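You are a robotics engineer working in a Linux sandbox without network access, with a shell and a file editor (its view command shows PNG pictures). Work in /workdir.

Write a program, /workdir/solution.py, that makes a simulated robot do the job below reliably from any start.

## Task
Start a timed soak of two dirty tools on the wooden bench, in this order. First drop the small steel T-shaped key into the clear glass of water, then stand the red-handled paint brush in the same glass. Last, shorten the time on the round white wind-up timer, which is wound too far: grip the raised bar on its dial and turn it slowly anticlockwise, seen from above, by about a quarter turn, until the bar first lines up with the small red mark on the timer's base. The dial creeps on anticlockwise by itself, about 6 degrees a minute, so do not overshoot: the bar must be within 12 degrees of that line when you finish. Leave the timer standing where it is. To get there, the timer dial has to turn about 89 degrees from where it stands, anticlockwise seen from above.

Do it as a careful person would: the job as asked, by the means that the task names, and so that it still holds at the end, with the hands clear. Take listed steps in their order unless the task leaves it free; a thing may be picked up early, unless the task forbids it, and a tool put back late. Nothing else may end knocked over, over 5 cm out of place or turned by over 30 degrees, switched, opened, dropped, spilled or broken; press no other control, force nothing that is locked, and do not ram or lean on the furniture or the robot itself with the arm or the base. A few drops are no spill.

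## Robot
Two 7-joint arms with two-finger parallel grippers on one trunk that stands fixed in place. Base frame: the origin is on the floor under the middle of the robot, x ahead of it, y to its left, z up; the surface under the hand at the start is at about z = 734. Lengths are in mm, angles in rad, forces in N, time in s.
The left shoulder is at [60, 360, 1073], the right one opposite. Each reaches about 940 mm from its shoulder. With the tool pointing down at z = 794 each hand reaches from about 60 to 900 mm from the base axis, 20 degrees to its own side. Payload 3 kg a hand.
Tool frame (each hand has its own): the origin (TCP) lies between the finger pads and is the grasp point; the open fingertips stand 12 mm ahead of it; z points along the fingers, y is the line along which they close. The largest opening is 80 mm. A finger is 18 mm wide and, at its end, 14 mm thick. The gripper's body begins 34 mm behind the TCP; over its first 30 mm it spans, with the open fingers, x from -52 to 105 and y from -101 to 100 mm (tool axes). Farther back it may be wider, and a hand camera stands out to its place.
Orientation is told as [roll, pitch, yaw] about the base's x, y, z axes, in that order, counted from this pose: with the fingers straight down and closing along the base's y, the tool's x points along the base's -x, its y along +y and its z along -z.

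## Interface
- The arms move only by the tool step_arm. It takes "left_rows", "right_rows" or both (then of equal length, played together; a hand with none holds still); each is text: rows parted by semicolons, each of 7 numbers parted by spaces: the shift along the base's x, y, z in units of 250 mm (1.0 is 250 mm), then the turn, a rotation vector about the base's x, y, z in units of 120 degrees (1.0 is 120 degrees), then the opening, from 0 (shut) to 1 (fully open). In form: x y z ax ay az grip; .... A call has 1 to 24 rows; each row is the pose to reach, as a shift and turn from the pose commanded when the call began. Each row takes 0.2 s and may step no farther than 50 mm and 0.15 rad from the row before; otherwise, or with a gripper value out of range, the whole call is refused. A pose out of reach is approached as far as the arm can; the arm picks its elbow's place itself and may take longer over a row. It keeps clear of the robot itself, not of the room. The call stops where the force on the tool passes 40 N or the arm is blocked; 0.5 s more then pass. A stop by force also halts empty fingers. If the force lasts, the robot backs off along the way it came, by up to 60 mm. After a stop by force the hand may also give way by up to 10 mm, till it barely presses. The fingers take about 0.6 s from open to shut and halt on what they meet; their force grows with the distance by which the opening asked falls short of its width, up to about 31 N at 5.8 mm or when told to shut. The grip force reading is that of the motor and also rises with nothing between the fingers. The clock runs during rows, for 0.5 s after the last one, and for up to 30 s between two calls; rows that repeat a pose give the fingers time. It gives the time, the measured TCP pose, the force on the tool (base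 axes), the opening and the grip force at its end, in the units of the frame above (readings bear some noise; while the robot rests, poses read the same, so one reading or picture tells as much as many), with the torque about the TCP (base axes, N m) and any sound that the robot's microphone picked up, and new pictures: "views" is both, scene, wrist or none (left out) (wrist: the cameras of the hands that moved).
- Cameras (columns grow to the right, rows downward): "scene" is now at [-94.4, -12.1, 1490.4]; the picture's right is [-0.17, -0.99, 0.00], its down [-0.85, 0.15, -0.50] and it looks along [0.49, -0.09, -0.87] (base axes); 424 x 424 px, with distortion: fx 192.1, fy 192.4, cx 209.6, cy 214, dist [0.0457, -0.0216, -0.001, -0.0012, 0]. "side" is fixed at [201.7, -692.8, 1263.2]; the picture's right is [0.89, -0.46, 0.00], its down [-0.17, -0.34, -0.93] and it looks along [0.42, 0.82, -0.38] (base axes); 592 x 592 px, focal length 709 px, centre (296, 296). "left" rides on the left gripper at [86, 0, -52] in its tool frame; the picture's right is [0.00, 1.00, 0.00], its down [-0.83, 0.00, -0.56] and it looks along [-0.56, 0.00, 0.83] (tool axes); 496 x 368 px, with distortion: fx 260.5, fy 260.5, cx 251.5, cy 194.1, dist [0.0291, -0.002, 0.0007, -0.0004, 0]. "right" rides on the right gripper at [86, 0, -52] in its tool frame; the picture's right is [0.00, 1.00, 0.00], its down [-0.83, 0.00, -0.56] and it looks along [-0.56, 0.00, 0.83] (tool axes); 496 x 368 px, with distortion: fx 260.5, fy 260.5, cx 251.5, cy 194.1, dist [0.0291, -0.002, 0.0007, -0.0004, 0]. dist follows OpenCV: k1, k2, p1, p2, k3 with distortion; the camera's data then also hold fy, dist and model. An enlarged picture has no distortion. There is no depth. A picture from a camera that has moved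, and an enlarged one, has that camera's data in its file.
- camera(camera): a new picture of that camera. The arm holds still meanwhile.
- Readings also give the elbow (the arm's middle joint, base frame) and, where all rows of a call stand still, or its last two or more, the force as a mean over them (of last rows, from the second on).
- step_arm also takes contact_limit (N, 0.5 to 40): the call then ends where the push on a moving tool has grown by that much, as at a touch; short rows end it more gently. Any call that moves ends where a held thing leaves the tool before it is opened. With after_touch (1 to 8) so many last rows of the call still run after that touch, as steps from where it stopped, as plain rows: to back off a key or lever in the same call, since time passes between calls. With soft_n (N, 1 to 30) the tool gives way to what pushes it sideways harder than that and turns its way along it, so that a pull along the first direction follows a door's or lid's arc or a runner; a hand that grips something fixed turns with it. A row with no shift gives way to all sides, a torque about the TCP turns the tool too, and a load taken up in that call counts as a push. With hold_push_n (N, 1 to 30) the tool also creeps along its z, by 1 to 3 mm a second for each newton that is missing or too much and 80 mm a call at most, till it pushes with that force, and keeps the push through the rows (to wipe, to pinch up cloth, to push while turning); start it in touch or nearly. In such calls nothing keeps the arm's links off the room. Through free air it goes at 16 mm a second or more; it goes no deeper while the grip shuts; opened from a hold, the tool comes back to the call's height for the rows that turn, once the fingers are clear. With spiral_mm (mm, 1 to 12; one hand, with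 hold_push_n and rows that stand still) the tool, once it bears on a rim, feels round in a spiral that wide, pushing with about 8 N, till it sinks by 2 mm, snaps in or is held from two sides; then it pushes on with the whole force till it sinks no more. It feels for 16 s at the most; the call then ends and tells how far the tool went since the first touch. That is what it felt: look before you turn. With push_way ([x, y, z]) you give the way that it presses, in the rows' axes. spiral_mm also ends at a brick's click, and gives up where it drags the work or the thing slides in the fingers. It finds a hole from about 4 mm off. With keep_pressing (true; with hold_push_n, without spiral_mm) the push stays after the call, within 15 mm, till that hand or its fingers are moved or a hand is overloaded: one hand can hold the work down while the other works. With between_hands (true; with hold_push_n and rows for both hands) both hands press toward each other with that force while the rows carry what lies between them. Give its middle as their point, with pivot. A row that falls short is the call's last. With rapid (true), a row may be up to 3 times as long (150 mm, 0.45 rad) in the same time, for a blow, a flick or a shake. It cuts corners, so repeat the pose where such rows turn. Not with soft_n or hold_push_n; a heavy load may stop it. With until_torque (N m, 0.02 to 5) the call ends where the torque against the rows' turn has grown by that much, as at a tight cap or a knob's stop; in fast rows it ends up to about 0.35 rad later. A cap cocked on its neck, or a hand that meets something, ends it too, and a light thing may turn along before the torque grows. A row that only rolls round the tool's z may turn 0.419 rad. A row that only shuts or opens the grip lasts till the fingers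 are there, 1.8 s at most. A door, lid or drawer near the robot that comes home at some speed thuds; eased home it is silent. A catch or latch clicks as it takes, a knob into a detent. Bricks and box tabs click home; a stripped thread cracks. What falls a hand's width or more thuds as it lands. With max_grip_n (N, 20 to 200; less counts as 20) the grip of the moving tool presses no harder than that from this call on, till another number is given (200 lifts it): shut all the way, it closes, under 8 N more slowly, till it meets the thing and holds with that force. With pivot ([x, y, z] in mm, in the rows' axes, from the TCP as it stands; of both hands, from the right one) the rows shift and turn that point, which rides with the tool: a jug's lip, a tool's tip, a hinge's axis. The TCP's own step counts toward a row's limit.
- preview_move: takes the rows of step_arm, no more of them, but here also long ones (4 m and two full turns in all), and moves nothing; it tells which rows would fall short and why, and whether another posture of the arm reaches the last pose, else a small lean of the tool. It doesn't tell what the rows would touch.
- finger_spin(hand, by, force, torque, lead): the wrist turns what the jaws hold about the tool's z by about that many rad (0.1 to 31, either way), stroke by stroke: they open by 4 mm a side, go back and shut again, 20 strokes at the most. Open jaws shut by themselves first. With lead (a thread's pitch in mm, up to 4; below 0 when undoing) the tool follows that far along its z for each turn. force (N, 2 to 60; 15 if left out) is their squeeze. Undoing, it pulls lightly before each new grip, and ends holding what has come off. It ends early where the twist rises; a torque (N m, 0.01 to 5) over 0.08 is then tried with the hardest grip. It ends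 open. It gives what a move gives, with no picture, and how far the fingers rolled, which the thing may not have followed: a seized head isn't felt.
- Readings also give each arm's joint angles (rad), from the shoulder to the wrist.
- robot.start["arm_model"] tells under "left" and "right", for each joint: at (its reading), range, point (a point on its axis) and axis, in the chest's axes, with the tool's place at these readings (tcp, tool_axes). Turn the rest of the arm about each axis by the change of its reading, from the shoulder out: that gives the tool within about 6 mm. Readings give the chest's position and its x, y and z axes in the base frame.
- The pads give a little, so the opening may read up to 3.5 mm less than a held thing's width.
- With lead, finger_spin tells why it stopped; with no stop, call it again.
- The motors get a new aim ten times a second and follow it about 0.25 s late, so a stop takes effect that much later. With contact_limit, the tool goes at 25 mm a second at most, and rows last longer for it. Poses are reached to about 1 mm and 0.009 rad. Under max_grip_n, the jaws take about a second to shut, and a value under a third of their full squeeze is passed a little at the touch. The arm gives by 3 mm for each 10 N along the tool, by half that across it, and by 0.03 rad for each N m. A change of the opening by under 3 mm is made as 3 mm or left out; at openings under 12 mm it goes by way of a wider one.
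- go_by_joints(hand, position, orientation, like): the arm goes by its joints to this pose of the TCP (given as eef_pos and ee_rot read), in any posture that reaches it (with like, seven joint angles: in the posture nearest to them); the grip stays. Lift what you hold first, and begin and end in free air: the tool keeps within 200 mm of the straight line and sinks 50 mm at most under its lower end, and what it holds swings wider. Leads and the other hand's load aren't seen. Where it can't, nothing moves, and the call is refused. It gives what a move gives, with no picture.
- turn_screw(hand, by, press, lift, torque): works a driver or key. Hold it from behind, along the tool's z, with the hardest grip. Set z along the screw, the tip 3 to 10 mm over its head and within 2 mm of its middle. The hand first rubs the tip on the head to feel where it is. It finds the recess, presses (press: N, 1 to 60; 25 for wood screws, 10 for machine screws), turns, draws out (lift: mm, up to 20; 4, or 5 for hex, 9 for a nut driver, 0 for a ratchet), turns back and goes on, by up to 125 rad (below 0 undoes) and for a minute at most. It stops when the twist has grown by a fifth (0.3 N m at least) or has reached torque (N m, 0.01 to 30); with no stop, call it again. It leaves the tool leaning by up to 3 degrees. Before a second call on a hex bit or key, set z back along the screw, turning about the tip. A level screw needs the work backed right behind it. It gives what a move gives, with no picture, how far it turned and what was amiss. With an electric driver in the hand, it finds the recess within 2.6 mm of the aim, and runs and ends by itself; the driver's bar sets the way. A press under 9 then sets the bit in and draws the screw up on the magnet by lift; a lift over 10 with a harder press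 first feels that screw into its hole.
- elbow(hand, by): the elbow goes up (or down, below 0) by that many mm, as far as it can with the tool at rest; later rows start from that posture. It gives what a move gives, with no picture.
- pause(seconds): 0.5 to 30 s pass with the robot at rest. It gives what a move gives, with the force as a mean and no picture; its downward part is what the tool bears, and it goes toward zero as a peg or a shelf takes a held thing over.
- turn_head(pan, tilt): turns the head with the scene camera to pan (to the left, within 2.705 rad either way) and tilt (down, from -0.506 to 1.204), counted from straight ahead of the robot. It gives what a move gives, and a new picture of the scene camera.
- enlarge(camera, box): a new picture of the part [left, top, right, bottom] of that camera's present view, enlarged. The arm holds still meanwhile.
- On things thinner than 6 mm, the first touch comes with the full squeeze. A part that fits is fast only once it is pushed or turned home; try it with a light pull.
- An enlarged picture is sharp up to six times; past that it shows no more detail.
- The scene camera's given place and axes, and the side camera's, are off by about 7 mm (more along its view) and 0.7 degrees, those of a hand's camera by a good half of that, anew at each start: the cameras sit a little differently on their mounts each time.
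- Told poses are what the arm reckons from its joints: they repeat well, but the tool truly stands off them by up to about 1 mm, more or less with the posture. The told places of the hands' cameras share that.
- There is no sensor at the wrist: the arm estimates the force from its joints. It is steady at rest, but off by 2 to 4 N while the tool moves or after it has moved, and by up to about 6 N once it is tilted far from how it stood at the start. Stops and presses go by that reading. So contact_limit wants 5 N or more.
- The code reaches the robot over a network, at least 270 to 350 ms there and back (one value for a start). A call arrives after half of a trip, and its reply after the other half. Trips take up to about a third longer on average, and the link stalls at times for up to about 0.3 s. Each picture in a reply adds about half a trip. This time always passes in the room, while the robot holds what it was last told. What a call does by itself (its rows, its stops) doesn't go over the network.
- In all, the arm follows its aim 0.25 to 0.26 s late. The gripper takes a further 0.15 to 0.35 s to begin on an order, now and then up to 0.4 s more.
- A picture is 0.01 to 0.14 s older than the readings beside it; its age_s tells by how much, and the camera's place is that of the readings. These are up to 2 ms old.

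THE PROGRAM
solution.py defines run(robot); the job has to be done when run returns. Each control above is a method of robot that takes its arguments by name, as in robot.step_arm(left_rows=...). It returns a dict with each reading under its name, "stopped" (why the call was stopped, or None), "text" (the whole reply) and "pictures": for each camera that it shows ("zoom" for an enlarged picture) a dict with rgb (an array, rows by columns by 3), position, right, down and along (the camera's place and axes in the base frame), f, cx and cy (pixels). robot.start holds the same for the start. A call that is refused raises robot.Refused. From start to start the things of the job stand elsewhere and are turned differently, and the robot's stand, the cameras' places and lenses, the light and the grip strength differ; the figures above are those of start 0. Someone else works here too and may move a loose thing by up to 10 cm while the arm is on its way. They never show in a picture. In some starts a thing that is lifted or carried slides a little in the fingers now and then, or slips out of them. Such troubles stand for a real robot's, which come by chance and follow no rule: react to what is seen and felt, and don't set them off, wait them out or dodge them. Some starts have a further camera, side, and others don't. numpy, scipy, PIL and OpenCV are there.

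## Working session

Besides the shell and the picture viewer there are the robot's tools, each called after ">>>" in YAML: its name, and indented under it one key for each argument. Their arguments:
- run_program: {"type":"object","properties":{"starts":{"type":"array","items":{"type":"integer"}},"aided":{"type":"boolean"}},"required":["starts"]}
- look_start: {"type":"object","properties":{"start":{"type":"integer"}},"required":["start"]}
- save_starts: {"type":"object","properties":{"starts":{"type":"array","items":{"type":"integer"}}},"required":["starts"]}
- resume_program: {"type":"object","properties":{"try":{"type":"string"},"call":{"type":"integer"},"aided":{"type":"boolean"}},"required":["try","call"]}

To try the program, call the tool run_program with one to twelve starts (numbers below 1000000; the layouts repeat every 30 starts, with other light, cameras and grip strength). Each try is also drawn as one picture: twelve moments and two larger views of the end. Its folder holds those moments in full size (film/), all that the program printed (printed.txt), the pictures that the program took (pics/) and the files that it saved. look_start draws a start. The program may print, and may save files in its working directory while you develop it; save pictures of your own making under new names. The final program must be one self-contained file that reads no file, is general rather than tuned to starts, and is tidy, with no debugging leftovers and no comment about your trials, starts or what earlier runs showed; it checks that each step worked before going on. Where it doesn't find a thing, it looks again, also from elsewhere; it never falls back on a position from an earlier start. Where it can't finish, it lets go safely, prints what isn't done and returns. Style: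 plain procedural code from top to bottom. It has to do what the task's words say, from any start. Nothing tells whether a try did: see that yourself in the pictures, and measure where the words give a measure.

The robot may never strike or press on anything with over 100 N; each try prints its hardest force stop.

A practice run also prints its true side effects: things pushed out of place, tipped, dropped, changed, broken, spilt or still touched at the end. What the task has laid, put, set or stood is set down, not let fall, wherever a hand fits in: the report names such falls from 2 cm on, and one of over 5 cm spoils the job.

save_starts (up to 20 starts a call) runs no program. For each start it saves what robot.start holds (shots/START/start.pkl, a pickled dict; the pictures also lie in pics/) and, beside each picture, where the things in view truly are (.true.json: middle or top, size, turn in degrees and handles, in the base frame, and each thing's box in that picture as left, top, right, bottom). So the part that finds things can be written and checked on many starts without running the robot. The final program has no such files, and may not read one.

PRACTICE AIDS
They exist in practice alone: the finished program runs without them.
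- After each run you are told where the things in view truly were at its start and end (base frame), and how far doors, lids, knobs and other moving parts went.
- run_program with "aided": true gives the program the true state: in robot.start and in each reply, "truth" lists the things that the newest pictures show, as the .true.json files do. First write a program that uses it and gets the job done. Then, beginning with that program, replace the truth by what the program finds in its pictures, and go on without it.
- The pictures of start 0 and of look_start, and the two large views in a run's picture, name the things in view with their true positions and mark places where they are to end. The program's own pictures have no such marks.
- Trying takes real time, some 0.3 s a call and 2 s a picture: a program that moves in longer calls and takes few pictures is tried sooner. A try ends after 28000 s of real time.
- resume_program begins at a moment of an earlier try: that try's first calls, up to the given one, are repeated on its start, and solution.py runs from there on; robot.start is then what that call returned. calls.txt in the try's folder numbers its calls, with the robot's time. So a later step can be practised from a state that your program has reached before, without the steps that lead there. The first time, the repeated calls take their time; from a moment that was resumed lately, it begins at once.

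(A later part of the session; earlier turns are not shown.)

```bash
cd /workdir && cat src/g_steps.py
```

```text
# What the three steps share

def look_at(job, hand, point, turn, slant, distance, height):
    """Points the hand's camera at the point, turned about that much from how it stands, with the TCP at that height at least."""
    make_way(job, hand)
    wanted = swing_twist(hand, pose(job, hand)[1])[2] + turn
    yaws = sorted([wanted, *-SIDE[hand] * np.radians(np.arange(-50, 225, 15))], key=lambda yaw: abs(yaw - wanted))
    for extra, yaw in itertools.product((0, 0.25), yaws):
        p, axes = raised(job, viewpoint(point, yaw, slant + extra, distance, np.radians(-10)), height)
        clear = room_from_wall(job, placed(np.vstack([body_points(), job["load"]]), p, axes)) > 15
        if clear and -1.2 < -SIDE[hand] * yaw < 4.0 and reach_to_spare(hand, p, axes) > 10 and wrist_strain(hand, p, axes) == 0:
            move(job, hand, raised(job, pose(job, hand), height), (p, axes), step=35)
            return


def glance(job, xy):
    """Four new views of a place on the bench, by the hand that works."""
    hand, views = job["hand"], []
    job["opening"][hand] = 80.0
    for corner in ([-45, 65], [45, 65], [45, -65], [-45, -65]):
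        look_at(job, hand, np.r_[xy[:2] + corner, job["z"]], 0, np.radians(15), 300, TRAVEL)
        views.append(look(job, hand))
    return views


def search(job, finder, name, left=None):
    """Finds a thing in the survey, or round the place that it has left; else in new surveys from there and from either side."""
    middle = FIRST_LOOK_Y if left is None else (left[1] + job["glass"][1]) / 2
    for shift in (None, 0, 230, -230):
        if shift is not None:
            survey(job, middle + shift)
            note("SURVEY", name, shift)  # DEV
        views = glance(job, left) if shift is None and left is not None else job["views"]
        grid = bench_grid(job, views, 1.0)
        if shift is not None or left is not None:
            glass = find_glass(job, views, grid)
            note("G", glass if glass is None else glass - job.get("glass", 0), LOG)  # DEV
            if glass is not None:
                job["glass"] = glass
        found = finder(job, views, grid)
        if found is not None:
            return found
    raise Unfinished(f"the {name} was not found")


def locate_glass(job, hand, height):
    """Finds the glass again from above with this hand's camera, from other sides and from higher up if need be."""
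    views = []
    for turn, distance in ((0, 150), (0.5, 270), (-1.2, 270), (2.2, 270), (1.2, 270)):
        look_at(job, hand, np.r_[job["glass"], job["z"] + GLASS_HEIGHT], turn, np.radians(20), distance, height)
        views.append(look(job, hand))
        found = find_glass(job, views, make_grid(job["glass"] - 170, job["glass"] + 170, 1.0))
        note("glass", found if found is None else found - job["glass"], LOG)  # DEV
        if found is not None:
            job["glass"] = found
            return
    raise Unfinished("the glass was not found")


def glass_in_place(job, view):
    """Whether the view shows a good part of the rim where it was seen last."""
    found = find_glass(job, [view], make_grid(job["glass"] - 70, job["glass"] + 70, 1.0), slice(5, 8))
    note("rim", found if found is None else found - job["glass"], LOG)  # DEV
    return found is not None and np.linalg.norm(found - job["glass"]) < 6


def touch_down(job, hand, place, axes):
    """Lowers the hand until it touches or is well below the place; gives how far above it it stopped."""
    ups = [up for up in range(7, -8, -2) if place[2] + up < pose(job, hand)[0][2]]
    move(job, hand, *[(place + up * UP, axes) for up in ups], step=10, contact_limit=6)
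    note("touch %.1f" % (pose(job, hand)[0][2] - place[2]), "" if job["reading"]["stopped"] else "none")  # DEV
    return pose(job, hand)[0][2] - place[2]


def holds(job, hand):
    return job["opening"][hand] == 0 and width(job, hand) > 1.2


def choose_grasp(job, choices, merits, liked):
    """The best grasp in reach, and its number; its hand is brought over it, open."""
    poses = list(zip(choices["start"], choices["axes"]))
    spare = {hand: np.minimum(*[reach_to_spare(hand, choices["place"] + up * UP, choices["axes"]) for up in (0, 200)]) for hand in HANDS}
    for place, axes in job["blocked"]:
        merits = merits - 4 * ((np.linalg.norm(choices["place"] - place, axis=1) < 8) & (angles_between(choices["axes"], axes) < 0.13))
    merits = {hand: merits + liked.get(hand, 0) - 5 * wrist_strain(hand, choices["place"], choices["axes"]) for hand in HANDS}
    hand, n = best_reachable(job, merits, choices["axes"], spare, lambda n: [raised(job, poses[n]), (choices["place"][n], poses[n][1])])
    note(*("%s%.0f" % (k[0], choices[k][n] * (57.3 if k in ("skew", "pitch", "yaw") else 1)) for k in ("along", "skew", "pitch", "yaw", "opening", "room")))  # DEV
    job["opening"][hand] = 80.0
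    travel(job, hand, raised(job, poses[n], 130))
    return (hand, *[choices[key][n] for key in ("start", "place", "axes", "opening")]), n


def pick_up(job, grasp, widths, height):
    """Takes hold of a thing from above and lifts the hand to that height; tells whether the thing is in it."""
    hand, start, place, axes, opening = job["grasp"] = grasp
    set_grip(job, hand, opening)
    move(job, hand, (np.r_[start[:2], pose(job, hand)[0][2]], axes))
    for _ in range(3):
        miss = touch_down(job, hand, start, axes)
        if miss > 3.2:
            job["blocked"].append((place, axes))
            break
        move(job, hand, (place + max(miss + 0.2, -3) * UP, axes), step=4)
        level = pose(job, hand)[0][2]
        set_grip(job, hand, 0, max_grip_n=200)
        note("w", width(job, hand), "F%.0f" % job["reading"][hand + "_grip_force"], "up%.1f" % (pose(job, hand)[0][2] - level))  # DEV
        if widths[0] < width(job, hand) < widths[1]:
            break
        rode_over = pose(job, hand)[0][2] > level + 0.7
        set_grip(job, hand, opening)
        if not rode_over:
            break
    move(job, hand, (pose(job, hand)[0] + 30 * UP, axes), step=6)
    move(job, hand, raised(job, pose(job, hand), height if holds(job, hand) else 140), step=25)
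    note("" if holds(job, hand) else "EMPTY")  # DEV
    return holds(job, hand)


def put_back(job):
    """Sets a thing that is still held down where it was taken from."""
    job["load"] = np.zeros((0, 3))
    if job["grasp"] is not None and holds(job, job["grasp"][0]):
        hand, _, place, axes, opening = job["grasp"]
        note("PUT BACK")  # DEV
        make_way(job, hand)
        move(job, hand, raised(job, pose(job, hand), CARRY), raised(job, (place, axes), CARRY), step=25, turn=0.1)
        touch_down(job, hand, place + 6 * UP, axes)
        set_grip(job, hand, opening)
        move(job, hand, raised(job, pose(job, hand)), step=20)
    job["grasp"] = None


# The key

def find_key_anywhere(job, views, grid):
    """The key on the bench, or else in the glass or on top of something low."""
    for height in (4.0, 16.0, 28.0):
        found = find_key(job, views, grid, height)
        if found is not None:
            return found
    return None


def take_key(job, middle, axis, check):
    """Picks up the key across its shank; gives the hand and the key's middle and axis in tool axes, or None."""
    map_obstacles(job, middle[:2], middle + np.arange(-30, 31)[:, None] * axis)
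    u, v = np.c_[combinations(range(-30, 24, 3), [-2.6, 2.6]), combinations([24, 30.5], np.linspace(-13, 13, 9))]
    outline = middle + u[:, None] * axis + v[:, None] * np.cross(UP, axis)
    choices = grasp_choices(job, middle, axis, outline, lambda along: 3.0, [-8, -2, 4, 10], [*range(-40, 41, 10), *range(140, 221, 10)], range(-36, 37, 9), [3, 6])
    merits = (1 + len(job["blocked"])) * np.minimum(choices["room"], 8) - 12 * choices["skew"] ** 2 - 7 * choices["pitch"] ** 2 - 0.1 * np.abs(choices["along"] - 4)
    grasp, n = choose_grasp(job, choices, merits, {job["hand"]: 0.7})
    hand, _, place, axes, _ = grasp
    if check:
        seen = find_key(job, [look(job, hand)], make_grid(middle - 60, middle + 60, 1.0), middle[2] - job["z"])
        note("seen", seen and (seen[0] - middle)[:2], LOG)  # DEV
        if seen is None or np.linalg.norm(seen[0] - middle) > 5 or seen[1] @ axis < 0.99:
            return None
    if not pick_up(job, grasp, (1.2, 9.0), 140):
        return None
    direction = heading(choices["yaw"][n])
    return hand, (middle - place) @ direction * direction @ axes + (middle - place)[2] * axes[2], direction @ axes


def dropping_pose(job, hand, middle, axis):
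    """A pose that holds the key aslant, with its lower end inside the rim, and lets the camera see the rim."""
    turn, pitch = combinations(np.radians(np.arange(-120, 121, 15)), np.radians(np.arange(-45, 1, 5)))
    yaw = swing_twist(hand, pose(job, hand)[1])[2] + turn
    axes = tool_axes(yaw, pitch)
    places = np.r_[job["glass"], job["z"] + GLASS_HEIGHT + 4] - axes @ middle
    body = placed(body_points(), places, axes)
    room = np.min([room_from_glass(job, body), room_from_wall(job, body), room_from_things(job, body), reach_to_spare(hand, places, axes)], 0)
    awkward = np.abs(turn) + 20 * (np.abs(SIDE[hand] * yaw + 1.4) > 2.7) + 30 * wrist_strain(hand, places, axes)
    best = np.argmax(np.minimum(room, 12) - 25 * np.abs(np.abs(axes[:, 2] @ axis) - 0.6) - awkward)
    note("drop", np.degrees([turn[best], pitch[best]]), "r%.0f" % room[best])  # DEV
    return places[best], axes[best]


def drop_key(job, hand, middle, axis):
    """Carries the key to the glass and lets it go once the rim is seen round it."""
    for _ in range(3):
        locate_glass(job, hand, 140)
        if not holds(job, hand):
            return
        place, axes = dropping_pose(job, hand, middle, axis)
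        move(job, hand, raised(job, (place, axes), 140), step=20)
        move(job, hand, (place, axes), step=10, contact_limit=6)
        if holds(job, hand) and np.linalg.norm(pose(job, hand)[0] - place) < 4 and glass_in_place(job, look(job, hand)):
            set_grip(job, hand, 20)
        move(job, hand, raised(job, pose(job, hand), 150), step=20)
        if not holds(job, hand):
            return


def key_in_glass(job, hand):
    """Looks down into the glass for the key."""
    bottom = np.r_[job["glass"], job["z"] + 16]
    job["opening"][hand] = 80.0
    for turn in (0, 0.8):
        look_at(job, hand, bottom, turn, np.radians(5), 230, 150)
        view = look_closely(job, hand, bottom, 60)
        found = find_key(job, [view], make_grid(bottom - 50, bottom + 50, 1.0), 16.0)
        note("in", found and (found[0] - bottom)[:2], LOG)  # DEV
        if found is not None and np.linalg.norm(found[0] - bottom) < 20:
            return True
    return False


def soak_key(job):
    middle = None
    for attempt in range(8):
        middle, axis = search(job, find_key_anywhere, "key", middle)
        note("\nKEY t%.0f" % job["reading"]["t"], middle, LOG)  # DEV
        if np.linalg.norm(middle[:2] - job["glass"]) < 20:
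            return
        held = take_key(job, middle, axis, attempt == 0)
        if held is not None:
            drop_key(job, *held)
            put_back(job)
            if key_in_glass(job, held[0]):
                return
            middle = np.r_[(middle[:2] + job["glass"]) / 2, middle[2]]
    raise Unfinished("the key did not get into the glass")


# The brush

def brush_points(tip, axis, across):
    along, side = combinations(np.arange(0, BRUSH_LENGTH, 1.5), np.linspace(-1, 1, 21))
    return tip + along[:, None] * axis + (side * np.interp(along, *HANDLE_HALF_WIDTH))[:, None] * across


def in_glass(job, brush, height):
    """Whether the bristles end in the glass, below that height over the bench, and the handle sticks out of it."""
    tip, axis, _ = brush
    end = tip + BRUSH_LENGTH * axis - np.r_[job["glass"], job["z"]]
    note(*(("end", end) if axis[2] < -0.5 else ()))  # DEV
    return np.hypot(*end[:2]) < GLASS_RADIUS + 5 and end[2] < height and axis[2] < -0.7


def take_brush(job, brush, check):
    """Picks up the brush near its handle's tip, with the bristles away from the camera; gives the hand and the brush in tool axes, or None."""
    tip, axis, _ = brush
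    map_obstacles(job, (tip + 50 * axis)[:2], brush_points(*brush))
    outline = brush_points(*brush).reshape(-1, 21, 3)[:60:2, [0, -1]].reshape(-1, 3)
    choices = grasp_choices(job, tip, axis, outline, lambda along: np.interp(along, *HANDLE_HALF_WIDTH), [24, 27, 30, 34, 40, 48, 56], range(-24, 25, 4), range(-20, 11, 5), [2, 4], 8.0)
    swings = Rot.from_rotvec(choices["skew"][:, None] * UP).as_matrix()
    swung = placed(brush_points(*brush)[::23] - tip - choices["along"][:, None, None] * axis, choices["middle"], swings)
    merits = ((1 + len(job["blocked"])) * np.minimum(choices["room"], 7) + 0.15 * np.minimum(room_from_things(job, swung + 8 * UP), 5)
              - 8 * choices["skew"] ** 2 - 5 * choices["pitch"] ** 2 + np.interp(choices["along"], [24, 30, 40, 56], [-2.5, -1, 0, 0.5]))
    grasp, n = choose_grasp(job, choices, merits, {HANDS[int(job["timer"][1] > job["glass"][1] + 100)]: 6.0})
    hand, _, place, axes, _ = grasp
    if check:
        view = look(job, hand)
        seen = fit_brush(job, [view], [brush])
        note("seen", seen and np.abs(project(view, brush_points(*seen)[10:1800:210]) - project(view, brush_points(*brush)[10:1800:210])).max().round(1), LOG)  # DEV
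        if seen is None or np.abs(project(view, brush_points(*seen)[10:1800:210]) - project(view, brush_points(*brush)[10:1800:210])).max() > 9:
            return None
    if not pick_up(job, grasp, (6.0, 24.0), CARRY):
        return None
    direction = swings[n] @ axis @ axes
    held = ((choices["middle"][n] - place) @ axes * [1, 0, 1] - choices["along"][n] * direction, direction, np.array([0.0, 1.0, 0.0]))
    job["load"] = brush_points(*held)[::50]
    return hand, held


def holding_pose(held, bristles, lean_to, lean):
    """The tool pose that puts the end of the bristles there, with the brush leaning that way by that much, flat side down."""
    tip, axis, across = held
    across = unit(across - (across @ axis) * axis)
    down, side = -UP * np.cos(lean) - heading(lean_to) * np.sin(lean), heading(lean_to - np.pi / 2)
    axes = np.stack([down, side, np.cross(down, side)], -1) @ np.stack([axis, across, np.cross(axis, across)])
    return bristles - axes @ (tip + BRUSH_LENGTH * axis), axes


def way_in(job, held, lean_to):
    """The poses that take the bristles from over the rim to the bottom of the glass, leaning more and more as the brush will at rest."""
    stages = ((GLASS_HEIGHT + 35, 0, 15), (GLASS_HEIGHT + 15, 0, 15), (60, 6, 18), (32, 12, 23), (8, 14, 25))
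    return [holding_pose(held, np.r_[job["glass"], job["z"] + up] - back * heading(lean_to), lean_to, np.radians(lean)) for up, back, lean in stages]


def bring_over_glass(job, hand, held):
    """Turns the brush upright over the glass; gives the way it is to lean, which leaves room at the timer and the wall."""
    leans = -SIDE[hand] * np.radians(np.arange(105, 421, 15))
    tips = job["glass"] + 90 * heading(leans)[:, :2]
    merits = np.minimum(np.linalg.norm(tips - job["timer"], axis=1), 170) - 25 * np.abs(wrapped(leans - np.radians(90 - 28 * SIDE[hand])))
    for lean_to in leans[np.argsort(-merits)]:
        poses = way_in(job, held, lean_to)
        if min(room_from_wall(job, placed(np.vstack([body_points(), [0, 0, 20]]), *place)) for place in poses) < 30:
            continue
        spot = poses[0][0] - np.r_[job["wall"][0], 0] * max(0.0, 215 - room_from_wall(job, poses[0][0][None]))
        route = [(spot, pose(job, hand)[1]), (spot, poses[0][1]), poses[0]]
        if in_reach(job, hand, *route, poses[-1]):
            note("lean %.0f" % np.degrees(lean_to))  # DEV
            move(job, hand, *route, step=25, turn=0.1)
            return lean_to
    raise Unfinished("the brush cannot be held upright over the glass")


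def watch(job, hand, lean_to, attempt):
    """This hand's views of the brush over the glass from two sides; it stays at the last."""
    views = []
    job["opening"][hand] = 80.0
    for side in np.radians([170, 120, 145, 95, 65, 200]) + 0.12 * attempt:
        p, axes = viewpoint(np.r_[job["glass"], job["z"] + 150], lean_to - SIDE[hand] * side, np.radians(52), 345)
        if len(views) < 2 and room_from_wall(job, placed(body_points(), p, axes)) > 15 and in_reach(job, hand, (p, axes)):
            note("watch %.0f" % np.degrees(side))  # DEV
            move(job, hand, (p, axes))
            views.append(look(job, hand))
    return views


def see_held_brush(job, hand, held, views):
    """How the brush sits in the hand now, in tool axes; None if it, or the glass under it, is not seen."""
    if not views or not holds(job, hand):
        return None
    p, axes = pose(job, hand)
    turns = [axes @ Rot.from_rotvec([0, angle, 0]).as_matrix() for angle in (0, 0.3, -0.3, 0.7, 1.2)]
    seen = fit_brush(job, views, [(p + turn @ held[0], turn @ held[1], turn @ held[2]) for turn in turns])
    note("held", seen and (seen[0] + BRUSH_LENGTH * seen[1] - p) @ axes - held[0] - BRUSH_LENGTH * held[1], LOG)  # DEV
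    rim = np.r_[job["glass"], job["z"] + GLASS_HEIGHT]
    if seen is None or not glass_in_place(job, look_closely(job, views[-1]["hand"], rim, 60)):
        return None
    return (seen[0] - p) @ axes, seen[1] @ axes, held[2]


def lower_brush(job, hand, held, lean_to, attempt):
    """Lowers the brush into the glass while the other hand watches; tells whether it is seen standing on the bottom."""
    other = HANDS[hand == "right"]
    views = watch(job, other, lean_to, attempt)
    for _ in range(4):
        held = see_held_brush(job, hand, held, views)
        if held is None:
            return False
        poses, (p, axes) = way_in(job, held, lean_to), pose(job, hand)
        if np.linalg.norm((p + axes @ (held[0] + BRUSH_LENGTH * held[1]))[:2] - job["glass"]) > 22:
            move(job, hand, poses[0], step=15, turn=0.08)
            views = [look(job, other)]
            continue
        move(job, hand, *poses[:2], step=10, turn=0.05)
        for _ in range(3):
            level = pose(job, hand)[0][2]
            move(job, hand, *[q for q in poses[2:] if q[0][2] < level - 1], step=8, contact_limit=6)
            p, axes = pose(job, hand)
            note("low %.0f" % (p - poses[-1][0])[2], "" if job["reading"]["stopped"] else "none")  # DEV
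            if not poses[-1][0][2] + 9 < p[2] < level - 3 or not holds(job, hand):
                break
        seen = see_held_brush(job, hand, held, [look(job, other)])
        if seen is not None and in_glass(job, (p + axes @ seen[0], axes @ seen[1], None), 30):
            return True
        move(job, hand, *[q for q in poses[::-1] if q[0][2] > p[2]], step=8)
        views = watch(job, other, lean_to, attempt) if holds(job, hand) else []
    return False


def stand_brush(job, hand, held):
    """Stands the brush in the glass and lets go; gives the brush as it is then seen, or None."""
    for attempt in range(3):
        if holds(job, hand):
            locate_glass(job, hand, CARRY)
        if not holds(job, hand):
            break
        lean_to = bring_over_glass(job, hand, held)
        if holds(job, hand) and lower_brush(job, hand, held, lean_to, attempt):
            move(job, hand, (pose(job, hand)[0] + UP, pose(job, hand)[1]))
            set_grip(job, hand, 50)
            p, axes = pose(job, hand)
            move(job, hand, (p - 45 * axes[:, 2], axes), raised(job, (p - 45 * axes[:, 2], axes), TRAVEL + 30), step=20)
            down = -(0.83 * UP + 0.56 * heading(lean_to))
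            end = np.r_[job["glass"], job["z"] + 14] - 21 * heading(lean_to)
            return fit_brush(job, [look(job, each) for each in HANDS], [(end - BRUSH_LENGTH * down, down, heading(lean_to - np.pi / 2))])
    return None


def soak_brush(job):
    left, job["blocked"] = None, []
    for attempt in range(8):
        brush = search(job, find_brush, "brush", left)
        note("\nBRUSH t%.0f" % job["reading"]["t"], brush[0], LOG)  # DEV
        left = brush[0] + 60 * brush[1]
        if not in_glass(job, brush, 50):
            held = take_brush(job, brush, attempt == 0)
            brush = held and stand_brush(job, *held)
            put_back(job)
        if brush is not None and in_glass(job, brush, 50):
            job["handle"] = [(*brush[0] + along * brush[1] + 8 * UP, 20) for along in range(0, 100, 15)]
            return
    raise Unfinished("the brush did not get into the glass")


# The timer

def read_timer(job):
    """The timer's axis, the bar's direction, and how far it is short of the red mark."""
    for attempt in range(3):
        for turn, slant in ((0, 3), (1.5, 8)):
            point = np.r_[job["timer"], job["z"] + DIAL_TOP]
            job["opening"][job["hand"]] = 80.0
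            look_at(job, job["hand"], point, turn, np.radians(slant), 290, TRAVEL)
            found = read_dial(job, look_closely(job, job["hand"], point, 52), job["timer"])
            note("\nDIAL t%.0f" % job["reading"]["t"], found and found[0], found and np.degrees([found[1], found[2] or 0]))  # DEV
            if found is not None:
                job["timer"], bar, mark = found
                if mark is not None:
                    return bar, (mark - bar + np.pi / 4) % np.pi - np.pi / 4
        job["timer"] = search(job, find_timer, "timer", job["timer"])
    raise Unfinished("the timer's bar and mark could not be made out")


def turning_poses(job, bar, by):
    """The hand, its opening and the poses with which to turn the bar by that much, or by as much of it as there is room for.

    The bar is held by its sides; by its ends only where the hand does not fit otherwise, and for a short turn.
    """
    dial = np.r_[job["timer"], job["z"] + BAR_TOP] + (np.arange(37)[:, None, None] * heading(np.arange(0, 6.3, 0.05))).reshape(-1, 3)
    map_obstacles(job, job["timer"], dial)
    quarter, pitch, share = combinations(range(4), np.radians([0, -5, 5, -10, 10]), np.linspace(0, 1, 9))
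    turn = np.where(quarter % 2, np.clip(by, -0.8, 0.8), by) * share
    axes = tool_axes(bar + quarter * np.pi / 2 + turn, pitch)
    places = np.c_[np.tile(job["timer"], (len(axes), 1)), job["z"] + DIAL_TOP + tcp_height(pitch)]
    openings = np.where(quarter % 2, 52.0, 22.0)
    room = np.minimum.accumulate(room_for_hand(job, places, axes, openings).reshape(-1, 9), axis=1).ravel()
    merits = 1.5 * np.minimum(room, 8) + 16 * turn / by - 4 * (quarter % 2) - 60 * pitch ** 2 - 100 * (share == 0)
    spare = {hand: np.minimum.accumulate(reach_to_spare(hand, places, axes).reshape(-1, 9), axis=1).ravel() for hand in HANDS}
    poses = list(zip(places, axes))
    merits = {hand: merits + 0.7 * (hand == job["hand"]) for hand in HANDS}
    hand, n = best_reachable(job, merits, axes, spare, lambda n: [raised(job, poses[n - n % 9]), *poses[n - n % 9:n + 1]])
    note("q%d p%.0f sh%.1f r%.0f" % (quarter[n], np.degrees(pitch[n]), share[n], room[n]))  # DEV
    return hand, openings[n], poses[n - n % 9], poses[n]


def turn_dial(job, bar, by):
    """Grips the bar and turns it slowly, pressing the timer on the bench so that its base stays put."""
    hand, opening, (place, axes), (_, turned) = turning_poses(job, bar, by)
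    job["opening"][hand] = opening
    travel(job, hand, raised(job, (place, axes), 130))
    move(job, hand, (np.r_[place[:2], pose(job, hand)[0][2]], axes))
    if -5.5 < touch_down(job, hand, place - 1.5 * UP, axes) < 3.5:
        move(job, hand, (np.r_[place[:2], pose(job, hand)[0][2] + 0.5], axes))
        set_grip(job, hand, 0, max_grip_n=200)
        note("w", width(job, hand))  # DEV
        if opening - 21 < width(job, hand) < opening - 9:
            move(job, hand, *[pose(job, hand)] * 6, hold_push_n=30, keep_pressing=True, soft_n=3)
            giving = {"soft_n": 3} if opening < 30 else {}
            move(job, hand, (pose(job, hand)[0], turned), turn=0.04, hold_push_n=30, keep_pressing=True, **giving)
            note("T", job["reading"][hand + "_torque"][2], "F", job["reading"][hand + "_contact_force"], job["reading"]["stopped"] or "", "z%.1f" % (pose(job, hand)[0][2] - place[2]))  # DEV
            move(job, hand, *[pose(job, hand)] * 5, hold_push_n=3)
        set_grip(job, hand, opening)
    move(job, hand, (pose(job, hand)[0] + 20 * UP, pose(job, hand)[1]), step=10)
    move(job, hand, raised(job, pose(job, hand)))


def set_timer(job):
    for _ in range(6):
        bar, short = read_timer(job)
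        if np.radians(-4) < short < np.radians(7):
            return
        creep = np.radians(1.5)
        turn_dial(job, bar + creep, short - creep - np.radians(2))
    raise Unfinished("the timer's bar did not get to its mark")
```

```bash
cd /workdir && cat src/c_view.py src/d_bench.py
```

```text
# Pictures

def make_view(job, hand, picture):
    """A hand camera's picture without distortion, with the fingers masked out and the colour cast removed."""
    K = np.array([[picture["f"], 0, picture["cx"]], [0, picture.get("fy", picture["f"]), picture["cy"]], [0, 0, 1.0]])
    rgb = np.ascontiguousarray(picture["rgb"])
    mask = np.full(rgb.shape[:2], 255, np.uint8)
    row, col = np.mgrid[:rgb.shape[0], :rgb.shape[1]]
    if picture.get("dist") is not None:
        maps = cv2.initUndistortRectifyMap(K, np.array(picture["dist"], float), None, K, rgb.shape[1::-1], cv2.CV_32FC1)
        rgb = cv2.remap(rgb, *maps, cv2.INTER_CUBIC, borderMode=cv2.BORDER_REPLICATE)
        mask = cv2.remap(mask, *maps, cv2.INTER_NEAREST)
        a, b = np.abs(col - K[0, 2]) / K[0, 0] + (80 - width(job, hand)) / 165, (row - K[1, 2]) / K[1, 1]
        mask[(b > 0.25) & (a > 0.29) & (b > 0.25 + 0.8 * (a - 0.68))] = 0
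    if hand not in job["gain"]:
        job["gain"][hand] = grey_gain(rgb, K)
    u, _, w = np.linalg.svd(np.stack([picture["right"], picture["down"], picture["along"]], 1))
    told = (np.array(picture["position"], float), u @ w)
    p, R = mounted(told, job["mount"][hand])
    rgb = np.clip(rgb * job["gain"][hand], 0, 255).astype(np.uint8)
    logs = np.log(cv2.GaussianBlur(rgb.astype(np.float32), (0, 0), 0.7) + 12)
    tones = np.dstack([logs.mean(2), logs[..., 0] - logs[..., 2], logs[..., 0] - logs[..., 1], mask / np.float32(255)])
    wood = ((tones[..., 2] > 0.115) & (tones[..., 2] < 0.45) & (mask > 0)).astype(np.float32)
    return {"rgb": rgb, "mask": mask, "tones": tones, "wood": wood, "K": K, "told": told, "p": p, "R": R,
            "hand": hand, "tool": pose(job, hand)}


def grey_gain(rgb, K):
    """The colour gains that make the open fingers' pads grey."""
    samples = []
    for side in (-1, 1):
        col, row = (K @ [0.49 * side, 0.46, 1])[:2].astype(int)
        window = rgb[row - 25:row + 25, col - 25:col + 25].reshape(-1, 3).astype(float)
        low, high = np.percentile(window.mean(1), [10, 50])
        samples.append(window[(window.mean(1) >= low) & (window.mean(1) <= high)])
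    colour = np.vstack(samples).mean(0)
    return colour.mean() / colour


def mounted(told, mount):
    return told[0] + told[1] @ mount[:3], told[1] @ Rot.from_rotvec(mount[3:] / 200).as_matrix()


def look(job, hand):
    view = make_view(job, hand, job["robot"].camera(camera=hand)["pictures"][hand])
    job["lens"][hand] = view["K"]
    return view


def look_closely(job, hand, point, radius):
    """An enlarged view of what lies within the radius of the point."""
    tcp, axes = pose(job, hand)
    p, R = mounted((tcp + axes @ CAMERA_AT, axes @ CAMERA_AXES), job["mount"][hand])
    col, row = project({"p": p, "R": R, "K": job["lens"][hand]}, point)
    half = np.clip(job["lens"][hand][0, 0] * radius / ((point - p) @ R[:, 2]), 32, 150)
    col, row = np.clip(col, half * 4 / 3, 495 - half * 4 / 3), np.clip(row, half, 367 - half)
    box = [int(col - half * 4 / 3), int(row - half), int(col + half * 4 / 3), int(row + half)]
    return make_view(job, hand, job["robot"].enlarge(camera=hand, box=box)["pictures"]["zoom"])


def viewpoint(point, yaw, slant, distance, ahead=0.0):
    """The tool pose whose camera sees the point from that slant off the vertical, ahead (rad) of its picture's middle."""
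    camera = point + distance * (UP * np.cos(slant) - heading(yaw) * np.sin(slant))
    axes = tool_axes(yaw, slant - ahead - CAMERA_SLANT)
    return camera - axes @ CAMERA_AT, axes


def project(view, points):
    q = (np.asarray(points, float) - view["p"]) @ view["R"] @ view["K"].T
    return q[..., :2] / np.maximum(q[..., 2:], 1.0)


def sample(image, cells):
    """The image's values at fractional [row, column] places."""
    return ndi.map_coordinates(image, np.moveaxis(cells, -1, 0), order=1, mode="nearest")


def camera_rays(view, pixels):
    pixels = np.asarray(pixels, float)
    return np.concatenate([pixels, np.ones_like(pixels[..., :1])], -1) @ np.linalg.inv(view["K"]).T


def make_grid(low, high, step):
    low = np.array(low[:2], float)
    return {"low": low, "step": step, "shape": tuple(int(n) for n in np.ceil((np.array(high[:2]) - low) / step))}


def cell_to_xy(grid, cells):
    return grid["low"] + grid["step"] * np.asarray(cells, float)


def xy_to_cell(grid, xy):
    return (np.asarray(xy, float)[..., :2] - grid["low"]) / grid["step"]


def grid_xy(grid):
    return cell_to_xy(grid, np.moveaxis(np.indices(grid["shape"]), 0, -1))


def top_view(view, image, grid, z, mode=cv2.INTER_LINEAR):
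    """The image laid on the level z: rows run along the base's x, columns along its y."""
    s, offset = grid["step"], np.r_[grid["low"], z] - view["p"]
    H = view["K"] @ view["R"].T @ np.array([[0, s, offset[0]], [s, 0, offset[1]], [0, 0, offset[2]]])
    return cv2.warpPerspective(image, H, grid["shape"][::-1], flags=mode | cv2.WARP_INVERSE_MAP)


def median_layer(layers):
    """The median of top views whose last channel tells where they see anything, and how many see each cell."""
    seen = np.array(layers)[..., -1:] > 0.99
    ranked, count = np.sort(np.where(seen, np.array(layers)[..., :-1], np.float32(9)), 0), seen.sum(0)
    middle = np.take_along_axis(ranked, np.array([np.maximum(count - 1, 0) // 2, count // 2]), 0).mean(0)
    return middle * (count > 0), count[..., 0]


def usual_tones(views, grid, z):
    return median_layer([top_view(v, v["tones"], grid, z) for v in views])


def agreement(layers):
    """How alike the fine patterns of the top views are, which is high where a surface lies at their level."""
    patterns, count = [], 0
    for layer in layers:
        seen = cv2.erode((layer[..., 3] > 0.99).astype(np.float32), np.ones((5, 5)))
        fine = layer[..., 0] - cv2.blur(np.ascontiguousarray(layer[..., 0]), (5, 5))
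        patterns.append(seen * fine / np.sqrt(cv2.blur(fine * fine, (5, 5)) + 0.012 ** 2))
        count = count + seen
    return cv2.blur((sum(patterns) ** 2 - sum(p * p for p in patterns)) / np.maximum(count * (count - 1), 12), (3, 3))


# Calibrating the hand cameras

def pad_pixels(views):
    """Middles of the two dark finger pads, which stay put while the background changes."""
    bright = np.max([cv2.GaussianBlur(v["rgb"].max(2).astype(np.float32), (0, 0), 0.7) for v in views], 0)
    found = []
    for side in (-1, 1):
        left, top = (views[0]["K"] @ [0.47 * side, 0.45, 1])[:2].astype(int) - 60
        window = bright[top:top + 130, left:left + 120]
        labels, _ = ndi.label(ndi.binary_opening(window < np.percentile(window, [8, 45]).mean(), iterations=2))
        row, col = ndi.center_of_mass(labels == 1 + np.argmax(np.bincount(labels.ravel(), minlength=2)[1:]))
        found.append([left + col, top + row])
    return np.array(found)


def match_views(views, grid, z):
    """Pairs of views that show the same spot, and the rays along which they see it."""
    sift = cv2.SIFT_create(nfeatures=700, contrastThreshold=0.012, edgeThreshold=7, enable_precise_upscale=True)
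    features = []
    for v in views:
        grey = top_view(v, cv2.cvtColor(v["rgb"], cv2.COLOR_RGB2GRAY), grid, z, cv2.INTER_CUBIC)
        grey = (255 * (grey / 255) ** 0.7).astype(np.uint8)
        seen = cv2.erode(top_view(v, v["mask"], grid, z, cv2.INTER_NEAREST), np.ones((15, 15)))
        spots = sorted({(*k.pt, k.size, k.octave) for k in sift.detect(grey, seen) if k.size < 12})
        spots, looks = sift.compute(grey, [cv2.KeyPoint(x, y, size, 0, 0, octave) for x, y, size, octave in spots])
        if len(spots) > 2:
            xy = cell_to_xy(grid, [k.pt[::-1] for k in spots])
            features.append((len(features), v, xy, looks, camera_rays(v, project(v, np.c_[xy, np.full(len(xy), z)]))))
    pairs, rays_a, rays_b = [], [], []
    for (i, _, xy_a, looks_a, a), (j, _, xy_b, looks_b, b) in itertools.combinations(features, 2):
        unlike = (looks_a ** 2).sum(1)[:, None] + (looks_b ** 2).sum(1) - 2 * looks_a @ looks_b.T
        unlike[np.linalg.norm(xy_a[:, None] - xy_b, axis=2) > 45] = 1e6
        best, two = unlike.argmin(1), np.partition(unlike, 1, axis=1)
        good = (two[:, 0] < 0.5 * two[:, 1]) & (two[:, 0] < 260 ** 2) & (unlike.argmin(0)[best] == np.arange(len(best)))
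        pairs += [(i, j)] * good.sum()
        rays_a.append(a[good])
        rays_b.append(b[best[good]])
    return [f[1] for f in features], *np.array(pairs).T, np.vstack(rays_a), np.vstack(rays_b)


def calibrate(job, views):
    """Finds how the hand cameras truly sit, from matched spots and the finger pads."""
    middle = np.mean([v["tool"][0] for v in views], 0)
    used, first, second, rays_a, rays_b = match_views(views, make_grid(middle - [260, 420, 0], middle + [300, 420, 0], 1.0), job["z"] + 10)
    owners = [[v for v in views if v["hand"] == hand] for hand in HANDS]
    pad_rays = [camera_rays(own[0], pad_pixels(own)) for own in owners]

    def ray_gaps(x):
        places = [mounted(v["told"], x.reshape(2, 6)[HANDS.index(v["hand"])]) for v in used]
        p, R = np.array([q[0] for q in places]), np.array([q[1] for q in places])
        a, b = np.einsum("nij,nj->ni", R[first], rays_a), np.einsum("nij,nj->ni", R[second], rays_b)
        return ((p[second] - p[first]) * unit(np.cross(a, b) + 1e-9)).sum(1)

    def pad_errors(x):
        errors = []
        for own, rays, mount in zip(owners, pad_rays, x.reshape(2, 6)):
            p, R = mounted(own[-1]["told"], mount)
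            tcp, axes = own[-1]["tool"]
            pads = (tcp + PAD_MIDDLE * [[1, -1, 1], [1, 1, 1]] @ axes.T - p) @ R
            errors.append((pads - rays * pads[:, 2:])[:, :2].ravel())
        return np.concatenate(errors)

    x, spread = np.zeros(12), np.tile([3, 3, 3, 1.2, 1.2, 1.2], 2)
    for scale in (4, 2, 1, 0.6, 0.5, 0.5):
        weight = 1 / (1 + (ray_gaps(x) / scale) ** 2)
        pad_weight = 15 / (1 + (pad_errors(x) / (3 * scale)) ** 2) * (scale < 4)
        x = least_squares(lambda q: np.r_[ray_gaps(q) * weight, pad_errors(q) * pad_weight, q / spread], x, method="lm", max_nfev=40).x
    job["mount"] = dict(zip(HANDS, x.reshape(2, 6)))
    for v in views:
        v["p"], v["R"] = mounted(v["told"], job["mount"][v["hand"]])


# The bench and what stands on it

def find_wall(job, views, step):
    """The wall's normal and distance: the line behind which the wood ends for good."""
    grid = make_grid([max(v["tool"][0][0] for v in views) - 80, -600], [1200, 600], step)
    seen = sum(top_view(v, v["tones"], grid, job["z"])[..., 3] for v in views)
    wood = sum(top_view(v, v["wood"], grid, job["z"]) for v in views)
    xy, wood = grid_xy(grid)[seen > 0.99], wood[seen > 0.99] / seen[seen > 0.99]
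    best = (8000 / step ** 2, None, None)
    for angle in np.radians(np.r_[-20:-3:1.0, -3:3:0.25, 3:21:1.0]):
        normal = heading(angle)[:2]
        before = np.cumsum(np.bincount(np.clip(xy @ normal / step + 0.5, 0, None).astype(int), wood - 0.4, 1))
        run = before - np.minimum.accumulate(before)
        if run.max() > best[0]:
            best = (run.max(), normal, (run.argmax() + 0.5) * step)
    if best[1] is not None:
        job["wall"] = best[1:]
    return best[1] is not None


def bench_grid(job, views, step):
    """A grid over the stretch of bench that the views cover."""
    normal, distance = job["wall"]
    ends = np.mean([v["tool"][0][1] for v in views]) + np.array([-330, 330])
    wall = (distance - ends * normal[1]) / normal[0]
    return make_grid([wall.min() - (distance - job["front"]) - 70, ends[0]], [wall.max() + 10, ends[1]], step)


def measure_bench(job):
    """Refines the bench's height and the wall, and finds the front edge: the strongest line that runs along the wall."""
    job["front"] = job["wall"][1] - 380
    views, grid = job["views"], bench_grid(job, job["views"], 1.5)
    wood = np.mean([top_view(v, v["wood"], grid, job["z"]) for v in views], 0) > 0.6
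    levels = job["z"] + np.arange(-15, 16, 1.5)
    sharpness = np.array([(agreement([top_view(v, v["tones"], grid, z) for v in views]) * wood).mean() for z in levels])
    job["z"] = np.average(levels, weights=np.maximum(sharpness - 0.7 * sharpness.max(), 0) + 1e-12)
    find_wall(job, views, 2.0)
    tones, count = usual_tones(views, grid, job["z"])
    rise = np.clip(np.gradient(tones, axis=0) * [1, 2, 4], -0.1, 0.1)[count > 2]
    rows = (grid_xy(grid)[count > 2] @ job["wall"][0] / 1.5).astype(int)
    lines = sum(np.abs(np.bincount(rows, rise[:, k])) for k in range(3))
    job["front"] = 1.5 * (0.5 + ndi.uniform_filter1d(lines, 3)[:int((job["wall"][1] - 150) / 1.5)].argmax())


def survey(job, y):
    """New views from all round the stretch of bench at that y, by both hands."""
    normal, distance = job["wall"]
    job["views"], job["heights"] = [], None
    for hand in HANDS[::-1]:
        centre = (distance - 170) * normal + (y + 65 * SIDE[hand]) * np.array([-normal[1], normal[0]])
        arm = centre - shoulder(hand)[:2]
        centre -= unit(arm) * max(0.0, np.linalg.norm(arm) - 740)
        ring = [(-45, -12, 30), (10, 5, 45), (60, -10, 30), (115, -5, 40), (170, -22, 10), (225, -15, 25)]
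        if -SIDE[hand] * swing_twist(hand, pose(job, hand)[1])[2] > np.pi / 2:
            ring.reverse()
        job["opening"][hand] = 80.0
        for yaw, pitch, back in ring:
            yaw = -SIDE[hand] * np.radians(yaw)
            travel(job, hand, (np.r_[centre, job["z"] + TRAVEL] - back * heading(yaw), tool_axes(yaw, np.radians(pitch))))
            job["views"].append(look(job, hand))


def level_cost(views, grid, z):
    """How badly the views agree that the level z is a surface, and how many see bare wood through it."""
    layers = np.array([top_view(v, v["tones"], grid, z) for v in views])
    seen = (layers[..., 3] > 0.99).astype(np.float32)
    count, tones = seen.sum(0), layers[..., :3] * seen[..., None]
    off = np.minimum(np.abs(tones - tones.sum(0) / np.maximum(count, 1)[..., None]) @ np.float32([0.6, 1, 1]), 0.5)
    return 1.5 * ((off * seen).sum(0) + 0.9) / (count + 2) - agreement(layers), sum(top_view(v, v["wood"], grid, z) for v in views)


def smoothest_levels(cost):
    """Semi-global matching: the level of each cell that is cheap and like its neighbours'."""
    total = np.zeros_like(cost)
    for axis in (1, 2):
        lines, sums = np.ascontiguousarray(np.moveaxis(cost, axis, 0)), np.moveaxis(total, axis, 0)
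        for order in (range(len(lines)), reversed(range(len(lines)))):
            path = np.zeros_like(lines[0])
            for i in order:
                best = np.minimum(path, 1.0)
                best[1:] = np.minimum(best[1:], path[:-1] + 0.08)
                best[:-1] = np.minimum(best[:-1], path[1:] + 0.08)
                path = lines[i] + best
                path -= path.min(0)
                sums[i] += path
    return total.argmin(0)


def measure_heights(job):
    """A map of how high things stand on the surveyed stretch of bench, without the glass."""
    grid = bench_grid(job, job["views"], 1.5)
    levels = np.arange(0, 104, 2.0)
    cost, wood = np.array([level_cost(job["views"], grid, job["z"] + z) for z in levels]).swapaxes(0, 1)
    cost[1:] += 0.4 * np.minimum(wood[1:], 3) + 0.1 * np.clip(np.cumsum(np.minimum(wood, 1), 0)[1:] - 8, 0, 10)
    heights = ndi.median_filter(levels[smoothest_levels(cost)], 3)
    cells = grid_xy(grid)
    depth = cells @ job["wall"][0]
    heights[(depth < job["front"] + 3) | (depth > job["wall"][1] - 12) | (np.linalg.norm(cells - job["glass"], axis=2) < GLASS_RADIUS + 4)] = 0
    return grid, heights


def map_obstacles(job, xy, target):
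    """Maps the distance to the things that stand round a place; what lies under the target's points is struck off for good."""
    grid, heights = job["heights"] = job["heights"] or measure_heights(job)
    tops, last = np.zeros(grid["shape"]), np.array(grid["shape"]) - 1
    np.maximum.at(tops, tuple(np.clip(np.round(xy_to_cell(grid, target)), 0, last).astype(int).T), target[:, 2] - job["z"] + 14)
    heights[heights < ndi.grey_dilation(tops, 5)] = 0
    low, high = [np.clip(xy_to_cell(grid, xy + side), 0, last).astype(int) for side in (-165, 165)]
    near = heights[low[0]:high[0] + 1, low[1]:high[1] + 1]
    near = ndi.grey_opening(np.where(near > 4, ndi.grey_closing(near, 13), 0), 3)[..., None]
    solid = (near >= np.arange(0, 120, 1.5)) & (near > 0)
    distances = (ndi.distance_transform_edt(~solid) - ndi.distance_transform_edt(solid)) * 1.5 - 0.75
    job["obstacles"] = (cell_to_xy(grid, low), distances.astype(np.float32))
    job["H"] = near[..., 0]  # DEV
```

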